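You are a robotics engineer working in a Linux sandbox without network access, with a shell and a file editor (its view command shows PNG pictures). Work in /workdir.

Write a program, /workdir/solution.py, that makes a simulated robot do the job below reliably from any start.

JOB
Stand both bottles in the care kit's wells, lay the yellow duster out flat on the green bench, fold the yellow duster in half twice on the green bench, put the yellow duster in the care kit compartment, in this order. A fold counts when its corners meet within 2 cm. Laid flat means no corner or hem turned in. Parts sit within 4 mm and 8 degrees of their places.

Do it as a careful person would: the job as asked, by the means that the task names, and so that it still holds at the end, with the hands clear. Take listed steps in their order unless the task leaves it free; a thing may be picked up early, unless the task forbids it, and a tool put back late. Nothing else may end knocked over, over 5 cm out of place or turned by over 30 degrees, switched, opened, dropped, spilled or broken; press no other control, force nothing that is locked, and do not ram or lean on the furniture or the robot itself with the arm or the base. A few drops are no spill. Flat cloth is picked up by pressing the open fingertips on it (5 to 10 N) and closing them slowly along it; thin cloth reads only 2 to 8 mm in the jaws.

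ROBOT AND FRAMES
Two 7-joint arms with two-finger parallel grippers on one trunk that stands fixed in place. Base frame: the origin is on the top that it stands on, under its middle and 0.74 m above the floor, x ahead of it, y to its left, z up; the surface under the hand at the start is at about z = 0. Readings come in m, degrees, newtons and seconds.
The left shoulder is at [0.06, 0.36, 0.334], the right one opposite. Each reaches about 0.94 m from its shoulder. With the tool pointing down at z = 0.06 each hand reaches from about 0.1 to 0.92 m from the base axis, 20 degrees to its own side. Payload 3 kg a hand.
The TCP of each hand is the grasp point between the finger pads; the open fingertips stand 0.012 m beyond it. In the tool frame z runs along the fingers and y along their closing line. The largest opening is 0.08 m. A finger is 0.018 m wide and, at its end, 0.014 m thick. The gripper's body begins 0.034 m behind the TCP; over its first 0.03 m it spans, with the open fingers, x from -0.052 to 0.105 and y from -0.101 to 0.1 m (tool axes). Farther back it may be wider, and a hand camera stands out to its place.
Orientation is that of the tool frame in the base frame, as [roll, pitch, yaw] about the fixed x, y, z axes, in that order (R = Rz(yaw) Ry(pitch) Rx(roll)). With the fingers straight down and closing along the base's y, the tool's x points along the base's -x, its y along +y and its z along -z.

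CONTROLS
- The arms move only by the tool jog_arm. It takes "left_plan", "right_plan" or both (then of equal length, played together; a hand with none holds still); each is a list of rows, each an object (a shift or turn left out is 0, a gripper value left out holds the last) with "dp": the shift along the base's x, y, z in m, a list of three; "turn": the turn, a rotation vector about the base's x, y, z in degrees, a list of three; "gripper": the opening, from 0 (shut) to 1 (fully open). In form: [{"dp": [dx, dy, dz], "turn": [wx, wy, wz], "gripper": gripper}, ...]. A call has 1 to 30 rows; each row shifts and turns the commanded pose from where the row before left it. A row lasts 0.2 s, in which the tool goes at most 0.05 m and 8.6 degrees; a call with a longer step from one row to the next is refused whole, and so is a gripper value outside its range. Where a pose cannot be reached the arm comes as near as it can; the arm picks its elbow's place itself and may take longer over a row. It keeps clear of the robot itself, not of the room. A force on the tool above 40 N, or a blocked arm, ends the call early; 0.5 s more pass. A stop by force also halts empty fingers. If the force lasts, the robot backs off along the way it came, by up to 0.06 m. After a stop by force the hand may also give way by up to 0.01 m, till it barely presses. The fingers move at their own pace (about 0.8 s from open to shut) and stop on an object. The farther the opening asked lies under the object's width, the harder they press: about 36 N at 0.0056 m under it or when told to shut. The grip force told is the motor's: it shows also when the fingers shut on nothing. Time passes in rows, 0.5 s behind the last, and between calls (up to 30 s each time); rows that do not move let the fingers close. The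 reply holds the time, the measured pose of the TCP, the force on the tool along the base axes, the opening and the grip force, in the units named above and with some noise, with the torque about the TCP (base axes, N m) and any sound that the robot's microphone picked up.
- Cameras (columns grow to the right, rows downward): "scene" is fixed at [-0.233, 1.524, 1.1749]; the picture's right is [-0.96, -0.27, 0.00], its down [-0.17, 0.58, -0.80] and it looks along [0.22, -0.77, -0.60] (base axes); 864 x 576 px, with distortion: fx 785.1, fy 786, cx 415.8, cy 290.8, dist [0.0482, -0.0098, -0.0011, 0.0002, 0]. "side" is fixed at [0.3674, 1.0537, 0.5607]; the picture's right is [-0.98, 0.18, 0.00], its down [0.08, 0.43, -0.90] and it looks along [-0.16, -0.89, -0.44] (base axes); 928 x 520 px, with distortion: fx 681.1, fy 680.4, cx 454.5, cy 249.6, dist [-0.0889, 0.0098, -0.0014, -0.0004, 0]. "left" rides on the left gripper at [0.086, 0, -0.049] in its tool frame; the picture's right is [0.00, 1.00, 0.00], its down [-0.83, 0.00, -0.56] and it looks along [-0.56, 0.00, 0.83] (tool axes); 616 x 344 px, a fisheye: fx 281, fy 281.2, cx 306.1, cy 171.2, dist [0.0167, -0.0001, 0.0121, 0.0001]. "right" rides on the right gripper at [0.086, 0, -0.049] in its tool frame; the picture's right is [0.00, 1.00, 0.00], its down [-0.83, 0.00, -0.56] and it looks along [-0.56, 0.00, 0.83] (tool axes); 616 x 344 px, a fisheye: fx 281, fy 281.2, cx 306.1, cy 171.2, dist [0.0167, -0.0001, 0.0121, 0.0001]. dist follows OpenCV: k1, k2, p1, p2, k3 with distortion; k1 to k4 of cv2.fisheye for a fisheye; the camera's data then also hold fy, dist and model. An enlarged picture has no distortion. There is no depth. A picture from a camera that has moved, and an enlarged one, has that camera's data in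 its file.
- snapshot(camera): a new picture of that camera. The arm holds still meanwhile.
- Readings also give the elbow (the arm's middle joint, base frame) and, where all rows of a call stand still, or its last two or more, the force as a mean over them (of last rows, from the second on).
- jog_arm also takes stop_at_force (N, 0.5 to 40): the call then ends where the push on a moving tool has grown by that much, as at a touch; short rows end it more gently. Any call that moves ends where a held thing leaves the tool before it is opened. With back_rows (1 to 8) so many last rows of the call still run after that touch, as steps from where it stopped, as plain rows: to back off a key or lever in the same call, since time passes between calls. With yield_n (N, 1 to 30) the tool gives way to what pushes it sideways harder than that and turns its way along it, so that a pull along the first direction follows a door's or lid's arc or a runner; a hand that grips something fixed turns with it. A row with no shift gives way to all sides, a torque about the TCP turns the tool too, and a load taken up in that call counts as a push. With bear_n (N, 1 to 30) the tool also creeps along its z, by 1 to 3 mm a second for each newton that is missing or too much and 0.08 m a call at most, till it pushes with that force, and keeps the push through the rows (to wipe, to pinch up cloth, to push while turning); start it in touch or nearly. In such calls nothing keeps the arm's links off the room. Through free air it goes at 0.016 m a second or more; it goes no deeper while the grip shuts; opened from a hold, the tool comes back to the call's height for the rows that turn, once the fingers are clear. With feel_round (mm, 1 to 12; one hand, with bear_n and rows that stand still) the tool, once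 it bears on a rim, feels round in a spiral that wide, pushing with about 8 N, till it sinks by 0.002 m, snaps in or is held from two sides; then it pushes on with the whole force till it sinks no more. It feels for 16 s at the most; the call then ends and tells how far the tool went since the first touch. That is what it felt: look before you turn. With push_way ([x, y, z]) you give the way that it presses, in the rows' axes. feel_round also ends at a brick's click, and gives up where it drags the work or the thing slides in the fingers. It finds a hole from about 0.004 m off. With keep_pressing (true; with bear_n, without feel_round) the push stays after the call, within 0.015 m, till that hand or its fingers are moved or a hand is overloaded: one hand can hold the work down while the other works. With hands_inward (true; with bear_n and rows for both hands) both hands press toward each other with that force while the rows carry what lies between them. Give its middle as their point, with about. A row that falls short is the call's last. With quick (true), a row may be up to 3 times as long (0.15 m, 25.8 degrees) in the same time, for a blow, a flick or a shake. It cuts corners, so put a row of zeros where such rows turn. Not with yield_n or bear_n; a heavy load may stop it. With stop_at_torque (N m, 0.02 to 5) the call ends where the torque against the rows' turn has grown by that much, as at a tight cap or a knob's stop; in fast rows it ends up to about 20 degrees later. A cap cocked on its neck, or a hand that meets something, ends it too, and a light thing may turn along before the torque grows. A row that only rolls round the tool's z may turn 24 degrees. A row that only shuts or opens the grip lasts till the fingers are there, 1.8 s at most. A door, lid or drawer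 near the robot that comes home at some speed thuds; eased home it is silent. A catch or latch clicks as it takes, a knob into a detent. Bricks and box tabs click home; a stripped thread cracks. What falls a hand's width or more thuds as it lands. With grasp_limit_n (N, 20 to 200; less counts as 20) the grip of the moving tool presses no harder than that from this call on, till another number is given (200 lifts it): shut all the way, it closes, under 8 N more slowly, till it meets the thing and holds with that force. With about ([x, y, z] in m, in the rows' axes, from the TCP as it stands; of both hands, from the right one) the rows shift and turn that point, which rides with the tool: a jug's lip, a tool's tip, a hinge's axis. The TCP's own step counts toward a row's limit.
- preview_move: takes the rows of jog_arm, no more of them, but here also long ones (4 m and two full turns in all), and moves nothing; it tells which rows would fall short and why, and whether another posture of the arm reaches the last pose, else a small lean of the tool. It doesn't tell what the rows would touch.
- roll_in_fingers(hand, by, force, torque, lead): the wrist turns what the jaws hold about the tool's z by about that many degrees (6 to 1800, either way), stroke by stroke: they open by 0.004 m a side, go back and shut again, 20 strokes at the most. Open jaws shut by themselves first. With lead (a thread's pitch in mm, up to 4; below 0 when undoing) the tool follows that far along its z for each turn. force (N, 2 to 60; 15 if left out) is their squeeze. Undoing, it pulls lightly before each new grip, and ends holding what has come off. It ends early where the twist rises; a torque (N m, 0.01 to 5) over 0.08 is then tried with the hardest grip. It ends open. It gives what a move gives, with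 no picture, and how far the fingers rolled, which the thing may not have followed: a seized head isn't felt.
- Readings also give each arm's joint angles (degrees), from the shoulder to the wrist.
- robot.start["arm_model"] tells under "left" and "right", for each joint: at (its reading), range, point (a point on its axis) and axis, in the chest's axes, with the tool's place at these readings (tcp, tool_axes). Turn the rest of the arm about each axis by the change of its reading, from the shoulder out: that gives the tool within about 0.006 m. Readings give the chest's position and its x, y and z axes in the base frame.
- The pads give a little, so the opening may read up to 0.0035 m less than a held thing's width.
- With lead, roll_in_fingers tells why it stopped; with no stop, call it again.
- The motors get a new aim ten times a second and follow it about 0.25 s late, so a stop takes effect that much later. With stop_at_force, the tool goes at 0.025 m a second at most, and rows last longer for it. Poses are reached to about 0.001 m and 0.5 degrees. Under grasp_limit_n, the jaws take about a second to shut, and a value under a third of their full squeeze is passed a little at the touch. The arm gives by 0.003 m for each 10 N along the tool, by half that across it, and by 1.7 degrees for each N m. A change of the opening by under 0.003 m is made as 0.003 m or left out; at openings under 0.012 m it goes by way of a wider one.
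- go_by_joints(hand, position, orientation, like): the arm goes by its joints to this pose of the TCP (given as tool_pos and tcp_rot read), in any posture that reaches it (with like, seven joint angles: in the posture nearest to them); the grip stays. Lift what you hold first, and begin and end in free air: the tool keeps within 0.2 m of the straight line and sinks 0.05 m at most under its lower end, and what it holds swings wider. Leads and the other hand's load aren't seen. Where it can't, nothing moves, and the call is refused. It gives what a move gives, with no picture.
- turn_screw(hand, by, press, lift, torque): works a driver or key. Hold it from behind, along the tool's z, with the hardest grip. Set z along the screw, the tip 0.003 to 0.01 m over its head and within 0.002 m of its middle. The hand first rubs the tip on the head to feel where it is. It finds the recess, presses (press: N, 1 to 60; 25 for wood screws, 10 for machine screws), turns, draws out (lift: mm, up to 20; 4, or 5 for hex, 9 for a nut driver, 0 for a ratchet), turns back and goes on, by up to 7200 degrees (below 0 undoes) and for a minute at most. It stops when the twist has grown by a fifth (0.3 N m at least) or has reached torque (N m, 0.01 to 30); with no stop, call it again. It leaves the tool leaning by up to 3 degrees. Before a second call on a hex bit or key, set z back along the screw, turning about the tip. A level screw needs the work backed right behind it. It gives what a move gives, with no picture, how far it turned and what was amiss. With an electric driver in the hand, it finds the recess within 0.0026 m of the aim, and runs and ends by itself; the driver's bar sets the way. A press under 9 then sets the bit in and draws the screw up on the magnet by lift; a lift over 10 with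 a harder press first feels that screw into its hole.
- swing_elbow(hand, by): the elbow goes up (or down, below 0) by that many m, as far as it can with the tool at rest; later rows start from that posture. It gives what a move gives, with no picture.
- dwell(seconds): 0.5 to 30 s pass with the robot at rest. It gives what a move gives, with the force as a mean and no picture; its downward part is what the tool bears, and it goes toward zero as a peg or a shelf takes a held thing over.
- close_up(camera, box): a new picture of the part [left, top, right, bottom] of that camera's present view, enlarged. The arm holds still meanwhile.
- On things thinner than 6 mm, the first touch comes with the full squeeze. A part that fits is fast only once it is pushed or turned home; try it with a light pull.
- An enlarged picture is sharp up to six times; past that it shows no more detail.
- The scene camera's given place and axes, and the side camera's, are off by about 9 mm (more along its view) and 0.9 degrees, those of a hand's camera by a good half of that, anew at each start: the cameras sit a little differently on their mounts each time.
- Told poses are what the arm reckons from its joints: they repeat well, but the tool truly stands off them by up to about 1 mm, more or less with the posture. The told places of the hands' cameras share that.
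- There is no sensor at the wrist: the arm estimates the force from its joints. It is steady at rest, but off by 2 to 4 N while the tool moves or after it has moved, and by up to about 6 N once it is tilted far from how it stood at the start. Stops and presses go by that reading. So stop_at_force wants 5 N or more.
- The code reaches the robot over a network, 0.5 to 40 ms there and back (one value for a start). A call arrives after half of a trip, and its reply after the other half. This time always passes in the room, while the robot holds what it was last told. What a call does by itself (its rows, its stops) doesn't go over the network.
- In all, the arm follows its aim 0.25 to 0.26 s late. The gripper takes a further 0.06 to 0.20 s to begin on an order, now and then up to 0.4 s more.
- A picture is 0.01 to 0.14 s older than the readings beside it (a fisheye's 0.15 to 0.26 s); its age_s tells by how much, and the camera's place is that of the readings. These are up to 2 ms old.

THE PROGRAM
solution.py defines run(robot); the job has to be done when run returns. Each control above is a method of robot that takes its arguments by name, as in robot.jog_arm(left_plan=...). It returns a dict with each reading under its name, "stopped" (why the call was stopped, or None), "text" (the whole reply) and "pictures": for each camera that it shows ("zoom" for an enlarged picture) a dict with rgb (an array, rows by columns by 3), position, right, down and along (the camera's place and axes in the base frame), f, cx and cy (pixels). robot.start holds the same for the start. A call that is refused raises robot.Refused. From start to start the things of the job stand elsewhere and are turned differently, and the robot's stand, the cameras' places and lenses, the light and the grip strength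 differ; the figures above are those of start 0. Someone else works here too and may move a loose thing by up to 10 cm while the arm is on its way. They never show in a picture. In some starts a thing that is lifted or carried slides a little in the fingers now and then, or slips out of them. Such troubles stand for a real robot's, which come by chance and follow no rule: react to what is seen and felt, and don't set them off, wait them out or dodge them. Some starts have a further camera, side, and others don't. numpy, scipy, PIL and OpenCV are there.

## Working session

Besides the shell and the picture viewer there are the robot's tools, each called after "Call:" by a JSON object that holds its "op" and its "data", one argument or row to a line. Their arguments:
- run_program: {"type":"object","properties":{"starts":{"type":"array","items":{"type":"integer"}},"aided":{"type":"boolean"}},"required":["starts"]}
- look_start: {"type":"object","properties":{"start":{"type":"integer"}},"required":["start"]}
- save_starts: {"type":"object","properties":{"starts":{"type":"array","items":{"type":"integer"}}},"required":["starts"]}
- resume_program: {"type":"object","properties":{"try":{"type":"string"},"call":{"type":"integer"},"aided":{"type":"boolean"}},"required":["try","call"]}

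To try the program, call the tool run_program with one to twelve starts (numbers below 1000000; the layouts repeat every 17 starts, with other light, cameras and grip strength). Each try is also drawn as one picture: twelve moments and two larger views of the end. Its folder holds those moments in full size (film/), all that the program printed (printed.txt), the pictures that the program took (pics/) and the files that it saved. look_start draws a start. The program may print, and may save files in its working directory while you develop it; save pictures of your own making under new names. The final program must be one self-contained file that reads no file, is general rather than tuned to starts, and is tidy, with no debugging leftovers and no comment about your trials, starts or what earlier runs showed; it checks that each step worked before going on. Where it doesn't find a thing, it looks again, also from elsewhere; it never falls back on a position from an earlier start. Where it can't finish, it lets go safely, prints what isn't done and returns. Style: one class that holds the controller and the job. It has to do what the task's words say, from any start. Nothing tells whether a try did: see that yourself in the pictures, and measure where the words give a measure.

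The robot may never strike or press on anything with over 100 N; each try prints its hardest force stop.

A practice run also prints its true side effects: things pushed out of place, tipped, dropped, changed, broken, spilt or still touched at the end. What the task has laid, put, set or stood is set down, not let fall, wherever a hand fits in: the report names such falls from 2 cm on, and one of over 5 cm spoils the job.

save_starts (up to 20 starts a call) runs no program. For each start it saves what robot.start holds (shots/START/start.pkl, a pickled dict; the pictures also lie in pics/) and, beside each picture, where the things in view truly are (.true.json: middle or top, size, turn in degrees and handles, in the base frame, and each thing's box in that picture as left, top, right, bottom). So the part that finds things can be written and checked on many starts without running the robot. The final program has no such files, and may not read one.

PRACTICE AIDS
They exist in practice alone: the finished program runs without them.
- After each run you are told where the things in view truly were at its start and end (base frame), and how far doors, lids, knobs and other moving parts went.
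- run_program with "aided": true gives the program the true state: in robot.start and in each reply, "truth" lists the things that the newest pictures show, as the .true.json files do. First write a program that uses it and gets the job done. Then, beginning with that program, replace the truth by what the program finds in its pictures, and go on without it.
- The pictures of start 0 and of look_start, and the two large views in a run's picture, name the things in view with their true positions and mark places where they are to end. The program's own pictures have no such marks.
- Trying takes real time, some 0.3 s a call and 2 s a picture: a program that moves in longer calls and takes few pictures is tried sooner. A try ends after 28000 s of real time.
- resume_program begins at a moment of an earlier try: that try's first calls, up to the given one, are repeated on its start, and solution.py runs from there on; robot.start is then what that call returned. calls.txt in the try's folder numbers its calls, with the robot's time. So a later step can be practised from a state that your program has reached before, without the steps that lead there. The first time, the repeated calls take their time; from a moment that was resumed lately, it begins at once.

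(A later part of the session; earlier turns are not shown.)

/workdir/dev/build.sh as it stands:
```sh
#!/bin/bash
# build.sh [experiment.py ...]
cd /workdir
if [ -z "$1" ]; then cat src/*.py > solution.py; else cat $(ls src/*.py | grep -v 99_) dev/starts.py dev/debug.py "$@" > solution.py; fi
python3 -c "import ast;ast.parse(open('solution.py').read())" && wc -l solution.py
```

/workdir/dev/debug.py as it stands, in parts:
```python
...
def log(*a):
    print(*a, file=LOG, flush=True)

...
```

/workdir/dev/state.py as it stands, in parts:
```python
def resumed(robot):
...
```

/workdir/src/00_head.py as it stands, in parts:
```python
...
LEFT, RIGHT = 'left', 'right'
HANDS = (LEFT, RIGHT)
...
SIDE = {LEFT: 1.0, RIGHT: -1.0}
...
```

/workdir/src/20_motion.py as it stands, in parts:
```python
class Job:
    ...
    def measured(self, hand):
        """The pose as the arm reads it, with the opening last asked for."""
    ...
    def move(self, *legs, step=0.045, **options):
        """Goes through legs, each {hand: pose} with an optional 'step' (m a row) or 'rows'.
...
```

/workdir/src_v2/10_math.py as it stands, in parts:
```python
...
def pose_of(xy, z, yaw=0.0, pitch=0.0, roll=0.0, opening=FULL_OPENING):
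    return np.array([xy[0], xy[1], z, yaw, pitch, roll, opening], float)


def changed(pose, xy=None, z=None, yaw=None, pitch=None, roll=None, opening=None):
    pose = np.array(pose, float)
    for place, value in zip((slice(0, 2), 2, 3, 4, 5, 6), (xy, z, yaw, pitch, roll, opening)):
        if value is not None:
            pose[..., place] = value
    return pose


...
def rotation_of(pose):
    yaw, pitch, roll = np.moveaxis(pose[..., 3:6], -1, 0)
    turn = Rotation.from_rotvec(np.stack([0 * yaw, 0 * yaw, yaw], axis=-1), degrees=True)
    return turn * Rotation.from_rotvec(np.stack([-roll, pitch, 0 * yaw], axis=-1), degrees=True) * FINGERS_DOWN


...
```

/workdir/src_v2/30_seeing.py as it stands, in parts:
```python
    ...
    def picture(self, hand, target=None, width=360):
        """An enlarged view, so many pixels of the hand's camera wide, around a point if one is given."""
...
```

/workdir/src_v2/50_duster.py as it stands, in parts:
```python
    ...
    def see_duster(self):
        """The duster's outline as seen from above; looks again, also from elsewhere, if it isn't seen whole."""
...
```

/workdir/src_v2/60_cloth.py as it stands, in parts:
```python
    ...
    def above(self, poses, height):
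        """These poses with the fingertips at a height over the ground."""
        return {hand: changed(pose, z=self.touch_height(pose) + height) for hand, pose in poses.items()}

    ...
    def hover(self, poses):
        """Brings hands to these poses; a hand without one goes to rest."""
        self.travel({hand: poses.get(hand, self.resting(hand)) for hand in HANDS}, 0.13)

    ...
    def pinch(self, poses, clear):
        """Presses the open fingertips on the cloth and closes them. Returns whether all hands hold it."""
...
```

View /workdir/tmp/a.png

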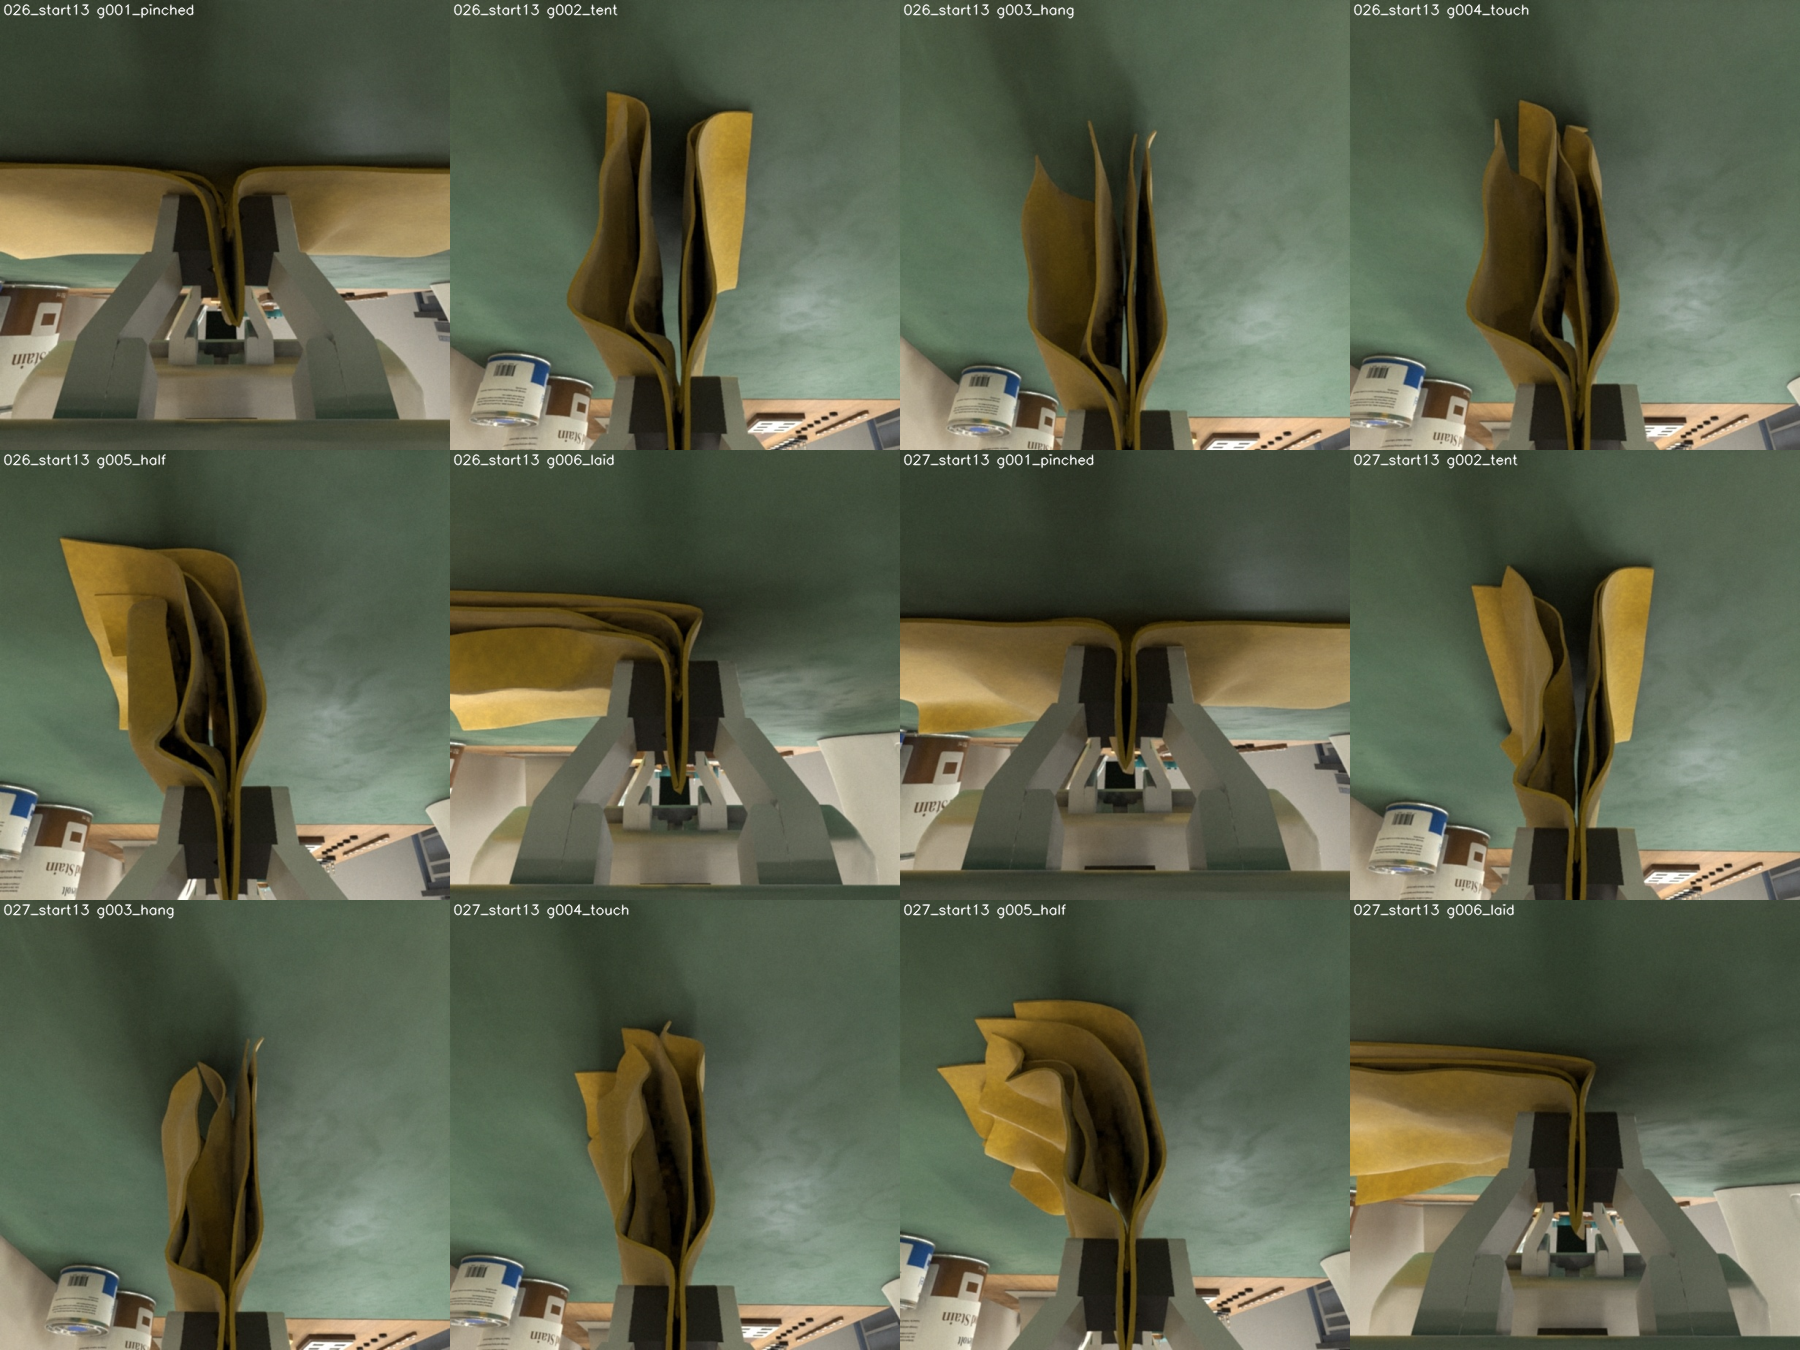

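```bash
cd /workdir; cat > dev/e_study.py <<'E'

def side(j, tag, save=False):
    j.peeks = getattr(j, 'peeks', 0) + 1
    j.move({h: j.aim[h] for h in HANDS}, {'rows': 1})
    p = j.measured(RIGHT); q = p[:3].copy(); q[2] = q[2] / 2
    v = j.picture(RIGHT, q, 300)
    if save: cv2.imwrite(f'g{j.peeks:03d}_{tag}.jpg', v['rgb'][..., ::-1])
    C = np.array(j.robot.truth['yellow duster']['own_corners'])
    D = np.linalg.norm(C[:, None] - C, axis=2).max()
    log('RES side', tag, np.round((C - [p[0], p[1], 0]) * 1000).astype(int).tolist(), round(D * 1000), p[:3], [j.state[h + '_opening'] for h in HANDS], j.state['right_wrist_force'], round(time.time() - j.robot.t0))

def run(robot):
    j = resumed(robot); j.peeking = False
    d = j.see_duster()
    inset, w = 0.026, 0.076
    f = d['frame']; x = f[:, 0].mean(); y0, y1 = np.sort(f[:, 1])[:2].mean(), np.sort(f[:, 1])[2:].mean(); L = d['size'][1]
    poses = {LEFT: pose_of((x, y1 - 0.016), 0.014, -90, -20, 0, w), RIGHT: pose_of((x, y0 + inset), 0.014, 90, -20, 0, w)}
    j.hover(j.above(poses, 0.05))
    j.pinch(poses, 0.016)
    j.move({h: j.aim[h] for h in HANDS}, {'rows': 3})
    side(j, 'pinched', True)
    Lh = (L - w) / 2 + 0.016
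    def at(dx, z, roll=0):
        return {h: changed(p, xy=p[:2] + [dx, SIDE[h] * extra / 2 - 0.03 * min(z * 10, 1) * (z > 0.05) - 0.03 * (z <= 0.05) * started], z=z, opening=0.0, roll=-roll * SIDE[h]) for h, p in poses.items()}
    extra = 0; started = 0
    j.move(at(0.02, 0.04), at(0.1, Lh - 0.015), step=0.012); started = 1
    for extra, roll, step, slope in ((0, 0, 0.012, 1), (0, 40, 0.012, 1), (0, 0, 0.045, 1), (-0.005, 0, 0.012, 1), (0, 40, 0.03, 1), (0, 0, 0.012, 0.5), (0.002, 20, 0.02, 1), (0, 0, 0.012, 1)):
        log('RES variant', extra, roll, step, slope)
        j.move(at(0.12, Lh + 0.02, roll), step=0.02); side(j, 'hang', True)
        j.move(at(0.095, Lh + 0.0, roll), at(0.095 - 0.03 * slope, Lh - 0.018, roll), at(0.095 - 0.07 * slope, Lh - 0.05, roll * 0.8), at(-0.04, 0.04), at(-0.055, 0.028), step=step); side(j, 'laid')
        j.move(at(0.04, 0.09), step=0.025)
E
dev/build.sh dev/state.py dev/e_study.py; python3 - <<'E'
import sys
exec(open('/workdir/src/00_head.py').read()+open('/workdir/src/10_math.py').read())
for h,yaw in (('left',-90),('right',90)):
    print(h, rotation_of(pose_of((0,0),0,yaw,-20,-40*SIDE[h])).apply([0,0,-1]))
E
```

```text
1475 solution.py
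left [-0.62937231  0.31468616  0.7105372 ]
right [-0.62937231 -0.31468616  0.7105372 ]
```

```bash
cd /workdir; ls; ls src dev runs | head -120; wc -l src/*.py dev/*.py solution.py
```

```text
dev
log.txt
pics
runs
shots
solution.py
src
src_v1
src_v2
start0
tmp
dev:
base0.py
base1.py
base2.py
base3.py
build.sh
debug.py
e_bottle.py
e_flat.py
e_fold.py
e_pinch.py
e_study.py
e_survey.py
fake.py
lg.py
mkstate.py
mont.py
seq.py
starts.py
state.py

runs:
002_start0
003_start0
003_start10
003_start13
003_start5
004_start0
004_start13
004_start3
004_start4
004_start5
004_start6
004_start8
004_start9
005_start13
006_start13
007_start13
008_start13
009_start0
009_start1
009_start12
009_start15
009_start2
009_start3
009_start4
009_start5
009_start6
009_start7
009_start8
009_start9
010_start0
010_start11
010_start13
010_start14
010_start15
010_start16
010_start3
010_start4
010_start5
010_start6
010_start8
010_start9
011_start0
011_start1
011_start11
011_start14
011_start15
011_start2
011_start3
011_start4
011_start5
011_start6
011_start7
011_start9
012_start0
012_start1
012_start11
012_start12
012_start14
012_start2
012_start3
012_start4
012_start5
012_start6
012_start7
012_start9
013_start0
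013_start1
013_start11
013_start13
013_start14
013_start2
013_start3
013_start4
013_start5
013_start6
013_start7
013_start9
014_start13
015_start13
016_start13
017_start0
017_start1
017_start10
017_start11
017_start12
017_start15
017_start16
017_start3
017_start4
017_start5
017_start6
017_start8
018_start13
019_start13
020_start13
021_start13
022_start13
023_start13
    50 src/00_head.py
   181 src/10_math.py
   264 src/20_motion.py
   285 src/30_seeing.py
   110 src/40_bottles.py
    98 src/50_duster.py
   249 src/60_cloth.py
    91 src/70_fold.py
    54 dev/base0.py
    68 dev/base1.py
   100 dev/base2.py
   140 dev/base3.py
   103 dev/debug.py
     8 dev/e_bottle.py
    17 dev/e_flat.py
    38 dev/e_fold.py
    91 dev/e_pinch.py
    31 dev/e_study.py
    11 dev/e_survey.py
    20 dev/fake.py
    10 dev/lg.py
    21 dev/mkstate.py
    22 dev/mont.py
    11 dev/seq.py
     1 dev/starts.py
    12 dev/state.py
  1475 solution.py
  3561 total
```

```bash
cd /workdir; cat src/00_head.py src/10_math.py src/20_motion.py
```

```text
"""Stows two bottles in a care kit, then spreads, folds and stows a duster.

A hand pose is the array [x, y, z, yaw, pitch, roll, opening]: the TCP in m, the turn about the
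vertical (0: jaws close along y, camera toward the robot), the degrees by which the wrist leans
away from the camera (pitch) and along the closing line (roll), and the jaws' opening in m.
"""
import itertools

import cv2
import numpy as np
from scipy.optimize import least_squares
from scipy.spatial.transform import Rotation

LEFT, RIGHT = 'left', 'right'
HANDS = (LEFT, RIGHT)
OTHER = {LEFT: RIGHT, RIGHT: LEFT}
SIDE = {LEFT: 1.0, RIGHT: -1.0}
SQUARE = np.array([[1, 1], [-1, 1], [-1, -1], [1, -1]])
FULL_OPENING = 0.08
FINGERS_DOWN = Rotation.from_euler('y', 180, degrees=True)
CAMERA_MOUNT = np.array([0.086, 0.0, -0.049])
CAMERA_AXES = np.array([[0, 1, 0], [-0.827, 0, -0.562], [-0.562, 0, 0.827]])

# Balls (tool x, y, z, radius) that enclose the two fingers, the gripper, its camera and the wrist.
HAND_BALLS = np.array([
    [0, 0, -0.004, 0.014], [0, 0, -0.004, 0.014], [0, -0.07, -0.066, 0.036], [0, -0.025, -0.066, 0.036],
    [0, 0.025, -0.066, 0.036], [0, 0.07, -0.066, 0.036], [0.088, 0, -0.052, 0.022],
    [0.05, 0, -0.08, 0.025], [-0.035, 0, -0.07, 0.028], [0, -0.04, -0.13, 0.052],
    [0, 0.04, -0.13, 0.052], [0, 0, -0.19, 0.058], [0, 0, -0.255, 0.05]])
UPPER_ARM, FOREARM, WRIST_OFFSET, HAND_LENGTH = 0.327, 0.393, 0.088, 0.2104
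SPAN_RANGE = (0.245, 0.68)
RESTING_JOINTS = (-1.0, -11.0, 0.0, 134.0, 0.0, 67.0, -1.0)
ELBOW = len(HAND_BALLS) + 5
LEANS = np.array(list(itertools.product((-30.0, -20.0, -10.0, 0.0, 10.0, 20.0, 32.0, 45.0), (-18.0, 0.0, 18.0))))
MAST_BALLS = np.array([[0, 0, z, 0.06] for z in np.arange(0.03, 0.9, 0.08)])
BASE_BALLS = np.array([[0, 0, -0.28, 0.085], [0, 0, -0.2, 0.075], [0, 0, -0.11, 0.085], [0, 0, 0, 0.11]])

MAP_ORIGIN, MAP_SHAPE, MAP_CELL = np.array([-0.1, -0.8]), (450, 800), 0.002
CLUTTER_HEIGHT, HANDLE_HEIGHT = 0.12, 0.063

# The kit's own frame has its origin in the kit's middle and x toward the wells.
KIT_HALF, KIT_TOP, KIT_FLOOR = np.array([0.135, 0.105]), 0.03, 0.005
COMPARTMENT_MIDDLE, COMPARTMENT_HALF = np.array([-0.0315, 0.0]), np.array([0.098, 0.1])
CAP_RADIUS, CAP_HEIGHT, SHOULDER_HEIGHT = 0.01, 0.018, 0.012
BOTTLES = {
    'yellow oil bottle': dict(radius=0.015, height=0.098, label=(0.029, 0.0635), well=(0.1, -0.048), white=False),
    'white polish bottle': dict(radius=0.02, height=0.113, label=(0.0425, 0.0765), well=(0.1, 0.047), white=True)}

DUSTER, LAYER = 0.3, 0.0023
PINCH, PINCH_INSET, FINGER_HALF = 0.044, 0.008, 0.009


class Trouble(Exception):
    """A step could not be done."""


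def unit(vector):
    return np.asarray(vector, float) / max(np.linalg.norm(vector), 1e-9)


def heading(degrees):
    return np.array([np.cos(np.radians(degrees)), np.sin(np.radians(degrees))])


def bearing(vector):
    return float(np.degrees(np.arctan2(vector[1], vector[0])))


def across(vector):
    return np.array([-vector[1], vector[0]])


def wrapped(degrees, period=360.0):
    return (degrees + period / 2) % period - period / 2


def turned(vectors, degrees):
    """Plane vectors turned about the vertical."""
    along = heading(degrees)
    return np.asarray(vectors, float) @ np.array([along, across(along)])


def raised(points, z):
    """Plane points at height z."""
    points = np.asarray(points, float)
    return np.concatenate([points, np.broadcast_to(z, points.shape[:-1])[..., None]], axis=-1)


def grid(*axes):
    return np.stack(np.meshgrid(*axes, indexing='ij'), axis=-1).reshape(-1, len(axes))


def pose_of(xy, z, yaw=0.0, pitch=0.0, roll=0.0, opening=FULL_OPENING):
    return np.array([xy[0], xy[1], z, yaw, pitch, roll, opening], float)


def changed(pose, xy=None, z=None, yaw=None, pitch=None, roll=None, opening=None):
    pose = np.array(pose, float)
    for place, value in zip((slice(0, 2), 2, 3, 4, 5, 6), (xy, z, yaw, pitch, roll, opening)):
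        if value is not None:
            pose[..., place] = value
    return pose


def shut(legs):
    return [{hand: changed(pose, opening=0.0) for hand, pose in leg.items()} for leg in legs]


def rotation_of(pose):
    yaw, pitch, roll = np.moveaxis(pose[..., 3:6], -1, 0)
    turn = Rotation.from_rotvec(np.stack([0 * yaw, 0 * yaw, yaw], axis=-1), degrees=True)
    return turn * Rotation.from_rotvec(np.stack([-roll, pitch, 0 * yaw], axis=-1), degrees=True) * FINGERS_DOWN


def drawn_back(pose, distance):
    """The pose moved back along the fingers."""
    pose = np.array(pose, float)
    pose[..., :3] -= distance * rotation_of(pose).apply([0, 0, 1])
    return pose


def shoulder_of(hand):
    return np.array([0.06, 0.36 * SIDE[hand], 0.334])


def arm_balls(hand, poses):
    """Balls (x, y, z, radius) that enclose the arm at each pose, and the shoulder-wrist spans."""
    poses = np.atleast_2d(poses)
    axes, shoulder = rotation_of(poses).as_matrix(), shoulder_of(hand)
    local = np.repeat(HAND_BALLS[None, :, :3], len(poses), axis=0)
    local[:, :2, 1] = (poses[:, 6:] / 2 + 0.006) * [-1, 1]
    centres = poses[:, None, :3] + local @ axes.transpose(0, 2, 1)
    fingers = axes[:, :, 2]
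    top = poses[:, :3] - HAND_LENGTH * fingers
    inward = shoulder - top - fingers * np.sum((shoulder - top) * fingers, axis=1, keepdims=True)
    wrist = top + WRIST_OFFSET * inward / np.linalg.norm(inward, axis=1, keepdims=True)
    span = np.linalg.norm(wrist - shoulder, axis=1, keepdims=True)
    line = (wrist - shoulder) / span
    up = [0, 0, 1] - line * line[:, 2:]
    foot = (UPPER_ARM ** 2 - FOREARM ** 2 + span ** 2) / (2 * span)
    rise = np.sqrt(np.maximum(UPPER_ARM ** 2 - foot ** 2, 0))
    elbow = shoulder + foot * line + rise * up / np.linalg.norm(up, axis=1, keepdims=True)
    links = [wrist + (elbow - wrist) * share for share in np.linspace(0, 1, 6)] + [(elbow + shoulder) / 2]
    centres = np.concatenate([centres, np.stack(links, axis=1)], axis=1)
    radii = np.concatenate([HAND_BALLS[:, 3], [0.08, 0.085, 0.075, 0.07, 0.075, 0.085, 0.085]])
    return np.concatenate([centres, np.broadcast_to(radii[:, None], centres.shape[:2] + (1,))], axis=2), span[:, 0]


def ball_gap(one, other):
    """The least distance between two sets of balls, for each pose."""
    apart = np.linalg.norm(one[..., :, None, :3] - other[..., None, :, :3], axis=-1)
    return (apart - one[..., :, None, 3] - other[..., None, :, 3]).min(axis=(-2, -1))


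def rays_of(view, pixels):
    """Directions, in the camera's axes, in which these pixels look."""
    pixels = np.asarray(pixels, float).reshape(-1, 2)
    flat = (pixels - [view['cx'], view['cy']]) / [view['f'], view.get('fy', view['f'])]
    if view.get('model') == 'fisheye':
        flat = cv2.fisheye.undistortPoints(flat[None], np.eye(3), np.array(view['dist'], float))[0]
    rays = np.column_stack([flat, np.ones(len(flat))])
    return rays / np.linalg.norm(rays, axis=1, keepdims=True)


def pixels_of(view, points):
    """Where points of the base frame show in a picture."""
    local = (np.asarray(points, float) - view['place']) @ view['axes']
    flat = local[..., :2] / np.maximum(local[..., 2:], 1e-3)
    if view.get('model') == 'fisheye':
        radius = np.maximum(np.linalg.norm(flat, axis=-1, keepdims=True), 1e-9)
        angle = np.arctan(radius)
        flat = flat / radius * angle * np.polyval([*view['dist'][3::-1], 1.0], angle ** 2)
    return flat * [view['f'], view.get('fy', view['f'])] + [view['cx'], view['cy']]


def on_level(view, pixels, z):
    """The points (x, y) at height z that these pixels show."""
    rays = rays_of(view, pixels) @ view['axes'].T
    reach = (z - view['place'][2]) / np.minimum(rays[:, 2:], -1e-3)
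    return view['place'][:2] + rays[:, :2] * reach


def top_view(view, image, origin, shape, cell, z=0.0, fill=0.0):
    """An image of this view redrawn from above at height z: rows along x, columns along y."""
    x, y = np.meshgrid(*(origin[i] + cell * np.arange(shape[i]) for i in (0, 1)), indexing='ij')
    pixels = pixels_of(view, np.dstack([x, y, np.full_like(x, z)])).astype(np.float32)
    return cv2.remap(image.astype(np.float32), pixels[..., 0], pixels[..., 1], cv2.INTER_LINEAR,
                     borderValue=(fill,) * 4)


def disc(radius):
    return cv2.getStructuringElement(cv2.MORPH_ELLIPSE, (2 * radius + 1, 2 * radius + 1))


def blurred(image, sigma):
    return cv2.GaussianBlur(image.astype(np.float32), (0, 0), sigma)


def peak_of(scores):
    """Row and column of the highest score, to a fraction of a cell; None if it lies on the rim."""
    row, column = np.unravel_index(np.argmax(scores), scores.shape)
    if not (0 < row < scores.shape[0] - 1 and 0 < column < scores.shape[1] - 1):
        return None
    lines = (scores[row - 1:row + 2, column], scores[row, column - 1:column + 2])
    return np.array([row, column]) + [0.5 * (a - c) / min(a - 2 * b + c, -1e-9) for a, b, c in lines]


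def sampled(view, image, points):
    """The image's values at the places where these points show; 0 outside the picture."""
    pixels = pixels_of(view, points).astype(np.float32)
    flat = pixels.reshape(-1, 2)
    values = [cv2.remap(image, part[None, :, 0], part[None, :, 1], cv2.INTER_LINEAR)[0]
              for part in np.array_split(flat, len(flat) // 30000 + 1)]
    return np.concatenate(values).reshape(pixels.shape[:-1] + image.shape[2:])


def edge_strength(view, points, normals, gap):
    """The mean change of colour across an outline; points has the outline on its last but one axis."""
    inner, outer = (sampled(view, view['smooth'], points + side * gap * normals) for side in (-1, 1))
    seen = np.minimum(inner[..., 3], outer[..., 3]) > 0.99
    return np.mean(np.sqrt(np.linalg.norm((inner - outer)[..., :3], axis=-1)) * seen, axis=-1)


def climbed(score, start, steps, reach=3):
    """Searches ever finer grids around start for the values of highest score(candidates, gap)."""
    best = np.array(start, float)
    for scale in (1.0, 0.4, 0.15):
        candidates = best + grid(*[np.arange(-reach, reach + 1) * step * scale for step in steps])
        scores = score(candidates, max(steps[0] * scale, 0.0006))
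        best = candidates[np.argmax(scores)]
    return best, scores.max()


class Job:
    """The controller of both arms and the job that it does."""

    def __init__(self, robot):
        self.robot = robot
        self.state = robot.start
        self.aim = {hand: pose_of((0, 0), 0) for hand in HANDS}
        for hand in HANDS:
            self.aim[hand] = self.measured(hand)
        self.camera_error = {hand: np.zeros(6) for hand in HANDS}
        self.bench_colour = {}
        self.free = np.zeros(MAP_SHAPE, bool)
        self.overhang = np.zeros(MAP_SHAPE, bool)
        self.room = None
        self.walls = None
        self.kit = None
        self.bottles = {}
        self.load = {}
        self.pinch_width = {}
        self.duster_place = np.array([0.36, 0.28])
        self.chance = np.random.default_rng(0)

    # ------------------------------------------------------------------ moving

    def measured(self, hand):
        """The pose as the arm reads it, with the opening last asked for."""
        rotation = Rotation.from_euler('xyz', self.state[hand + '_tcp_rot'], degrees=True)
        up = -rotation.apply([0, 0, 1])
        lean = unit(up[:2]) * np.degrees(np.arccos(np.clip(up[2], -1, 1)))
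        upright = rotation_of(pose_of((0, 0), 0, 0, *lean)).inv() * rotation
        last = self.aim[hand]
        yaw = last[3] + wrapped(-upright.as_rotvec(degrees=True)[2] - last[3])
        position = self.state[hand + '_tool_pos']
        return pose_of(position, position[2], yaw, *turned(lean, -yaw), last[6])

    def move(self, *legs, step=0.045, **options):
        """Goes through legs, each {hand: pose} with an optional 'step' (m a row) or 'rows'.

        Returns whether the hands got to the last pose without a stop.
        """
        hands = [hand for hand in HANDS if any(hand in leg for leg in legs)]
        track = [{hand: self.aim[hand] for hand in hands}]
        for leg in legs:
            begin = track[-1]
            shift = {hand: leg.get(hand, begin[hand]) - begin[hand] for hand in hands}
            rows = max(leg.get('rows', 1), *(
                int(np.ceil(max(np.linalg.norm(d[:3]) / leg.get('step', step), np.linalg.norm(d[3:6]) / 8.0) - 1e-6))
                for d in shift.values()))
            for row in range(1, rows + 1):
                track.append({hand: changed(begin[hand] + shift[hand] * row / rows,
                                            opening=begin[hand][6] + shift[hand][6]) for hand in hands})
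        for first in range(0, len(track) - 1, 30):
            if not self.play(track[first:first + 31], options):
                return False
        return True

    def play(self, track, options):
        """One call of jog_arm along a track of poses."""
        plans = {}
        for hand in track[0]:
            plans[hand + '_plan'] = rows = []
            for before, after in zip(track, track[1:]):
                turn = rotation_of(after[hand]) * rotation_of(before[hand]).inv()
                rows.append({'dp': (after[hand] - before[hand])[:3].tolist(),
                             'turn': turn.as_rotvec(degrees=True).tolist(),
                             'gripper': float(np.clip(after[hand][6] / FULL_OPENING, 0, 1))})
        self.state = self.robot.jog_arm(**plans, **options)
        arrived = not self.state['stopped']
        for hand, goal in track[-1].items():
            self.aim[hand] = goal
            off = self.measured(hand) - goal
            if 'bear_n' not in options:
                arrived = arrived and np.linalg.norm(off[:3]) < 0.012 and np.linalg.norm(off[3:6]) < 5
        for hand, goal in track[-1].items():
            if not arrived or 'bear_n' in options:
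                self.aim[hand] = self.measured(hand)
        return arrived

    def margins(self, hand, poses):
        """How far (m) each pose is from the arm's limits and from touching the room; below 0 is bad."""
        poses = np.atleast_2d(poses)
        balls, span = arm_balls(hand, poses)
        if hand in self.load:
            balls = np.concatenate([balls, self.load[hand] + np.pad(poses[:, None, :3], ((0, 0), (0, 0), (0, 1)))], axis=1)
        x, y, z, radius = np.moveaxis(balls, 2, 0)
        azimuth = np.degrees(np.arctan2(*(poses[:, :2] - shoulder_of(hand)[:2]).T[::-1]))
        wrist_turn = SIDE[hand] * (poses[:, 3] - azimuth)
        gaps = [span - SPAN_RANGE[0], SPAN_RANGE[1] - span, (wrist_turn + 192) / 500, (102 - wrist_turn) / 500,
                ball_gap(balls[:, :14], MAST_BALLS), (z - radius)[:, 2:].min(axis=1) + 0.006]
        for owner in HANDS:
            gaps.append(ball_gap(balls[:, :14 if owner == hand else 20], BASE_BALLS + [*shoulder_of(owner), 0]))
        if self.room is not None:
            front, right = self.walls
            gaps.append((np.minimum(front - x - np.where(z > 0.2, 0.025, 0.0), y - right) - radius).min(axis=1))
            cells = np.clip(np.rint((balls[..., :2] - MAP_ORIGIN) / MAP_CELL).astype(int), 0, np.array(MAP_SHAPE) - 1)
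            above = np.maximum(z - CLUTTER_HEIGHT, 0)
            gaps.append((np.hypot(self.room[cells[..., 0], cells[..., 1]], above) - radius).min(axis=1))
        if self.kit is not None:
            local = np.abs(turned(balls[..., :2] - self.kit[:2], -self.kit[2]))
            outside = np.linalg.norm(np.maximum(local - KIT_HALF, 0), axis=-1)
            clear = np.hypot(outside, np.maximum(z - KIT_TOP, 0)) - radius
            inside = np.abs(turned(balls[:, :2, :2] - self.on_kit(COMPARTMENT_MIDDLE), -self.kit[2]))
            clear[:, :2] = np.maximum(clear[:, :2], (COMPARTMENT_HALF - inside).min(axis=-1) - radius[:, :2])
            gaps.append(clear.min(axis=1) + 0.004)
        for name, (place, floor) in self.bottles.items():
            outside = np.maximum(np.linalg.norm(balls[..., :2] - place, axis=-1) - BOTTLES[name]['radius'], 0)
            gaps.append((np.hypot(outside, np.maximum(z - floor - BOTTLES[name]['height'], 0)) - radius).min(axis=1))
        return np.min(gaps, axis=0)

    def pair_margins(self, poses):
        """The margins of both arms at {hand: poses}, which includes the gap between them."""
        poses = {hand: np.atleast_2d(poses.get(hand, self.aim[hand])) for hand in HANDS}
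        gap = ball_gap(*(arm_balls(hand, poses[hand])[0] for hand in HANDS)) - 0.005
        return np.minimum(gap, np.minimum(*(self.margins(hand, poses[hand]) for hand in HANDS)))

    def on_kit(self, local):
        return self.kit[:2] + turned(local, self.kit[2])

    def route(self, hand, goal, height):
        """Poses from the present one to the goal: up to this height, across past everything, and down."""
        begin = self.aim[hand]
        first, last = changed(begin, z=max(begin[2], height)), changed(goal, z=max(goal[2], height))
        middle = (first + last) / 2
        vias = [middle] + [changed(middle, xy=middle[:2] + shift) for shift in grid(*[np.arange(-3, 4) * 0.05] * 2)]
        if hand not in self.load:
            vias += [changed(via, z=max(middle[2], z), pitch=pitch, roll=0) for via in vias[1::3]
                     for z, pitch in ((0.22, middle[4]), (0.22, 0), (0.35, 0))]
        vias = np.array(vias)
        share = np.linspace(0, 1, 9)[1:, None, None]
        samples = np.concatenate([first + (vias - first) * share, vias + (last - vias) * share[:-1]])
        ends = min(0.008, *self.margins(hand, [first, last]))
        lack = np.maximum(ends - self.margins(hand, samples.reshape(-1, 7)).reshape(-1, len(vias)).min(axis=0), 0)
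        length = sum(np.linalg.norm((vias - end)[:, :6] * [1, 1, 1, 0, 0.002, 0.002], axis=1) for end in (first, last))
        via = vias[np.argmin(length + 100 * lack)]
        return [begin, first, changed(via, opening=goal[6]), last, goal]

    def travel(self, goals, height=0.15, **options):
        """Takes hands to their goals through free air, together if they keep apart, else in turn."""
        routes = {hand: self.route(hand, goal, height) for hand, goal in goals.items()}
        orders = [[tuple(goals)]] + ([[(LEFT,), (RIGHT,)], [(RIGHT,), (LEFT,)]] if len(goals) > 1 else [])
        plans = []
        for order in orders:
            legs, track = [], [dict(self.aim)]
            for hands, index in itertools.product(order, range(1, 5)):
                leg = {hand: routes[hand][index] for hand in hands}
                if any(np.abs(pose - track[-1][hand])[:6].max() > 1e-4 for hand, pose in leg.items()):
                    legs.append(leg)
                    track.append({**track[-1], **leg})
            plans.append((min(self.least_gap(track), 0.01), legs))
        gap, legs = max(plans, key=lambda plan: plan[0])
        if gap < -0.008:
            away = [hand for hand in goals if not self.rests(hand) and self.aim[hand][6] > 0]
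            if len(goals) < 2 or not away:
                raise Trouble('the arms are in each other\'s way')
            hand = max(away, key=lambda hand: self.least_gap([self.aim, {**self.aim, hand: self.resting(hand)}]))
            log('RES via rest', hand, gap)
            self.travel({hand: self.resting(hand)}, height)
            return self.travel(goals, height, **options)
        if not self.move(*legs, dict(goals), **options):
            raise Trouble('a move fell short: ' + str(self.state['stopped'] or 'out of reach'))
        self.raise_elbows()

    @staticmethod
    def least_gap(track):
        """The least distance between the arms along a track of {hand: pose} for both."""
        steps = np.linspace(0, len(track) - 1, 8 * len(track))[1:]
        balls = []
        for hand in HANDS:
            poses = np.array([stop[hand] for stop in track])
            poses = np.column_stack([np.interp(steps, range(len(track)), column) for column in poses.T])
            balls.append(arm_balls(hand, poses)[0])
        return ball_gap(*balls).min()

    def lean_options(self, hand, track):
        """Each pose of a track in all leans, and what each costs; on the bench both fingertips stay level."""
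        poses = changed(np.repeat(track[:, None], len(LEANS), axis=1), pitch=LEANS[:, 0], roll=LEANS[:, 1])
        costs = np.where(track[:, 2:3] < 0.03, (LEANS[:, 0] / 20) ** 2 + 100 * np.abs(LEANS[:, 1]),
                         np.sum((LEANS / 60) ** 2, axis=1))
        balls = arm_balls(hand, poses.reshape(-1, 7))[0]
        outward = track[:, :2] - shoulder_of(hand)[:2]
        outward = np.repeat(outward / np.linalg.norm(outward, axis=1, keepdims=True), len(LEANS), axis=0)
        cramped = np.maximum(-0.13 - np.sum((balls[:, ELBOW, :2] - shoulder_of(hand)[:2]) * outward, axis=1), 0)
        lack = np.maximum(0.01 - self.margins(hand, poses.reshape(-1, 7)), 0)
        return poses, costs + (1000 * lack + 15 * cramped).reshape(costs.shape), balls.reshape(*costs.shape, -1, 4)

    def best_leans(self, options):
        """The cost and {hand: track} of the leans that suit both arms; a hand without options rests."""
        options = dict(options)
        count = len(next(iter(options.values()))[0])
        for hand in set(HANDS) - set(options):
            rest = self.resting(hand)
            options[hand] = [np.tile(part, (count,) + (1,) * part.ndim) for part in (
                rest[None], np.zeros(1), arm_balls(hand, rest)[0])]
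        (left, left_costs, left_balls), (right, right_costs, right_balls) = (options[hand] for hand in HANDS)
        gap = ball_gap(left_balls[:, :, None], right_balls[:, None])
        costs = (left_costs[:, :, None] + right_costs[:, None] + 600 * np.maximum(0.015 - gap, 0)
                 + 100 * np.maximum(0.04 - gap, 0)).reshape(count, -1)
        first, second = np.unravel_index(costs.argmin(axis=1), gap.shape[1:])
        return costs.min(axis=1).sum(), {LEFT: left[range(count), first], RIGHT: right[range(count), second]}

    def leaned(self, tracks):
        """The legs along {hand: track}, with leans that keep the arms within reach and off everything."""
        leaned = self.best_leans({hand: self.lean_options(hand, np.array(track)) for hand, track in tracks.items()})[1]
        return [dict(zip(tracks, poses)) for poses in zip(*(leaned[hand] for hand in tracks))]

    def plan_tracks(self, ways):
        """Picks one of the ways, and hands, yaws and leans for it.

        A way is (cost, tracks, plays): one or two tracks of upright poses, and by how many degrees the yaw of
        each may differ. Returns the cost, the way's index, and the legs, whose hands come in the tracks' order.
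        """
        candidates = []
        for index, (cost, tracks, plays) in enumerate(ways):
            options = [{hand: [] for hand in HANDS} for _ in tracks]
            for (number, track), hand in itertools.product(enumerate(tracks), HANDS):
                for flip, play in itertools.product(range(-360, 361, 180), {-plays[number], 0, plays[number]}):
                    yaws = track[:, 3] + flip + play
                    if np.abs(yaws).max() < 200:
                        option = self.lean_options(hand, changed(track, yaw=yaws))
                        crossing = np.maximum(-SIDE[hand] * track[:, 1], 0).mean()
                        options[number][hand].append((abs(play) / 60 + np.abs(yaws).mean() / 200 + 4 * crossing, option))
            for hands in itertools.permutations(HANDS, len(tracks)):
                for choice in itertools.product(*(option[hand] for option, hand in zip(options, hands))):
                    extra = cost + sum(part[0] for part in choice)
                    bound = extra + sum(part[1][1].min(axis=1).sum() for part in choice)
                    candidates.append((bound, extra, index, {hand: part[1] for hand, part in zip(hands, choice)}))
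        best = (np.inf, None, None)
        for bound, extra, index, options in sorted(candidates, key=lambda candidate: candidate[0])[:16]:
            if bound < best[0]:
                cost, tracks = self.best_leans(options)
                if cost + extra < best[0]:
                    best = cost + extra, index, [dict(zip(options, poses)) for poses in zip(*map(tracks.get, options))]
        return best

    def raise_elbows(self):
        """Brings an elbow that has drifted aside back over its arm, and unwinds a resting arm's shoulder."""
        for hand in HANDS:
            pose, joints = self.aim[hand], self.state[hand + '_joint angles']
            drift = np.linalg.norm(arm_balls(hand, pose)[0][0, ELBOW, :3] - self.state[hand + '_elbow'])
            before = (self.state[hand + '_elbow'], joints)
            try:
                if self.rests(hand) and (abs(joints[2]) > 60 or drift > 0.07):
                    self.state = self.robot.go_by_joints(
                        hand=hand, position=pose[:3].tolist(), like=list(RESTING_JOINTS),
                        orientation=rotation_of(pose).as_euler('xyz', degrees=True).tolist())
                    log('RES unwind', hand, before, '->', self.state[hand + '_elbow'], self.state[hand + '_joint angles'], self.state['stopped'], self.measured(hand) - pose)
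                    if self.state['stopped']:
                        self.aim[hand] = self.measured(hand)
                elif drift > 0.07:
                    self.state = self.robot.swing_elbow(hand=hand, by=0.2)
                    log('elbow', hand, before, '->', self.state[hand + '_elbow'], self.state[hand + '_joint angles'])
            except self.robot.Refused as refusal:
                log('RES refused', refusal, before)
                continue

    @staticmethod
    def resting(hand):
        """A pose high on the hand's own side, out of the other's way."""
        return pose_of((0.5, 0.37 * SIDE[hand]), 0.3, 0, 10)

    def rests(self, hand):
        return np.allclose(self.aim[hand], self.resting(hand), atol=0.01)
```

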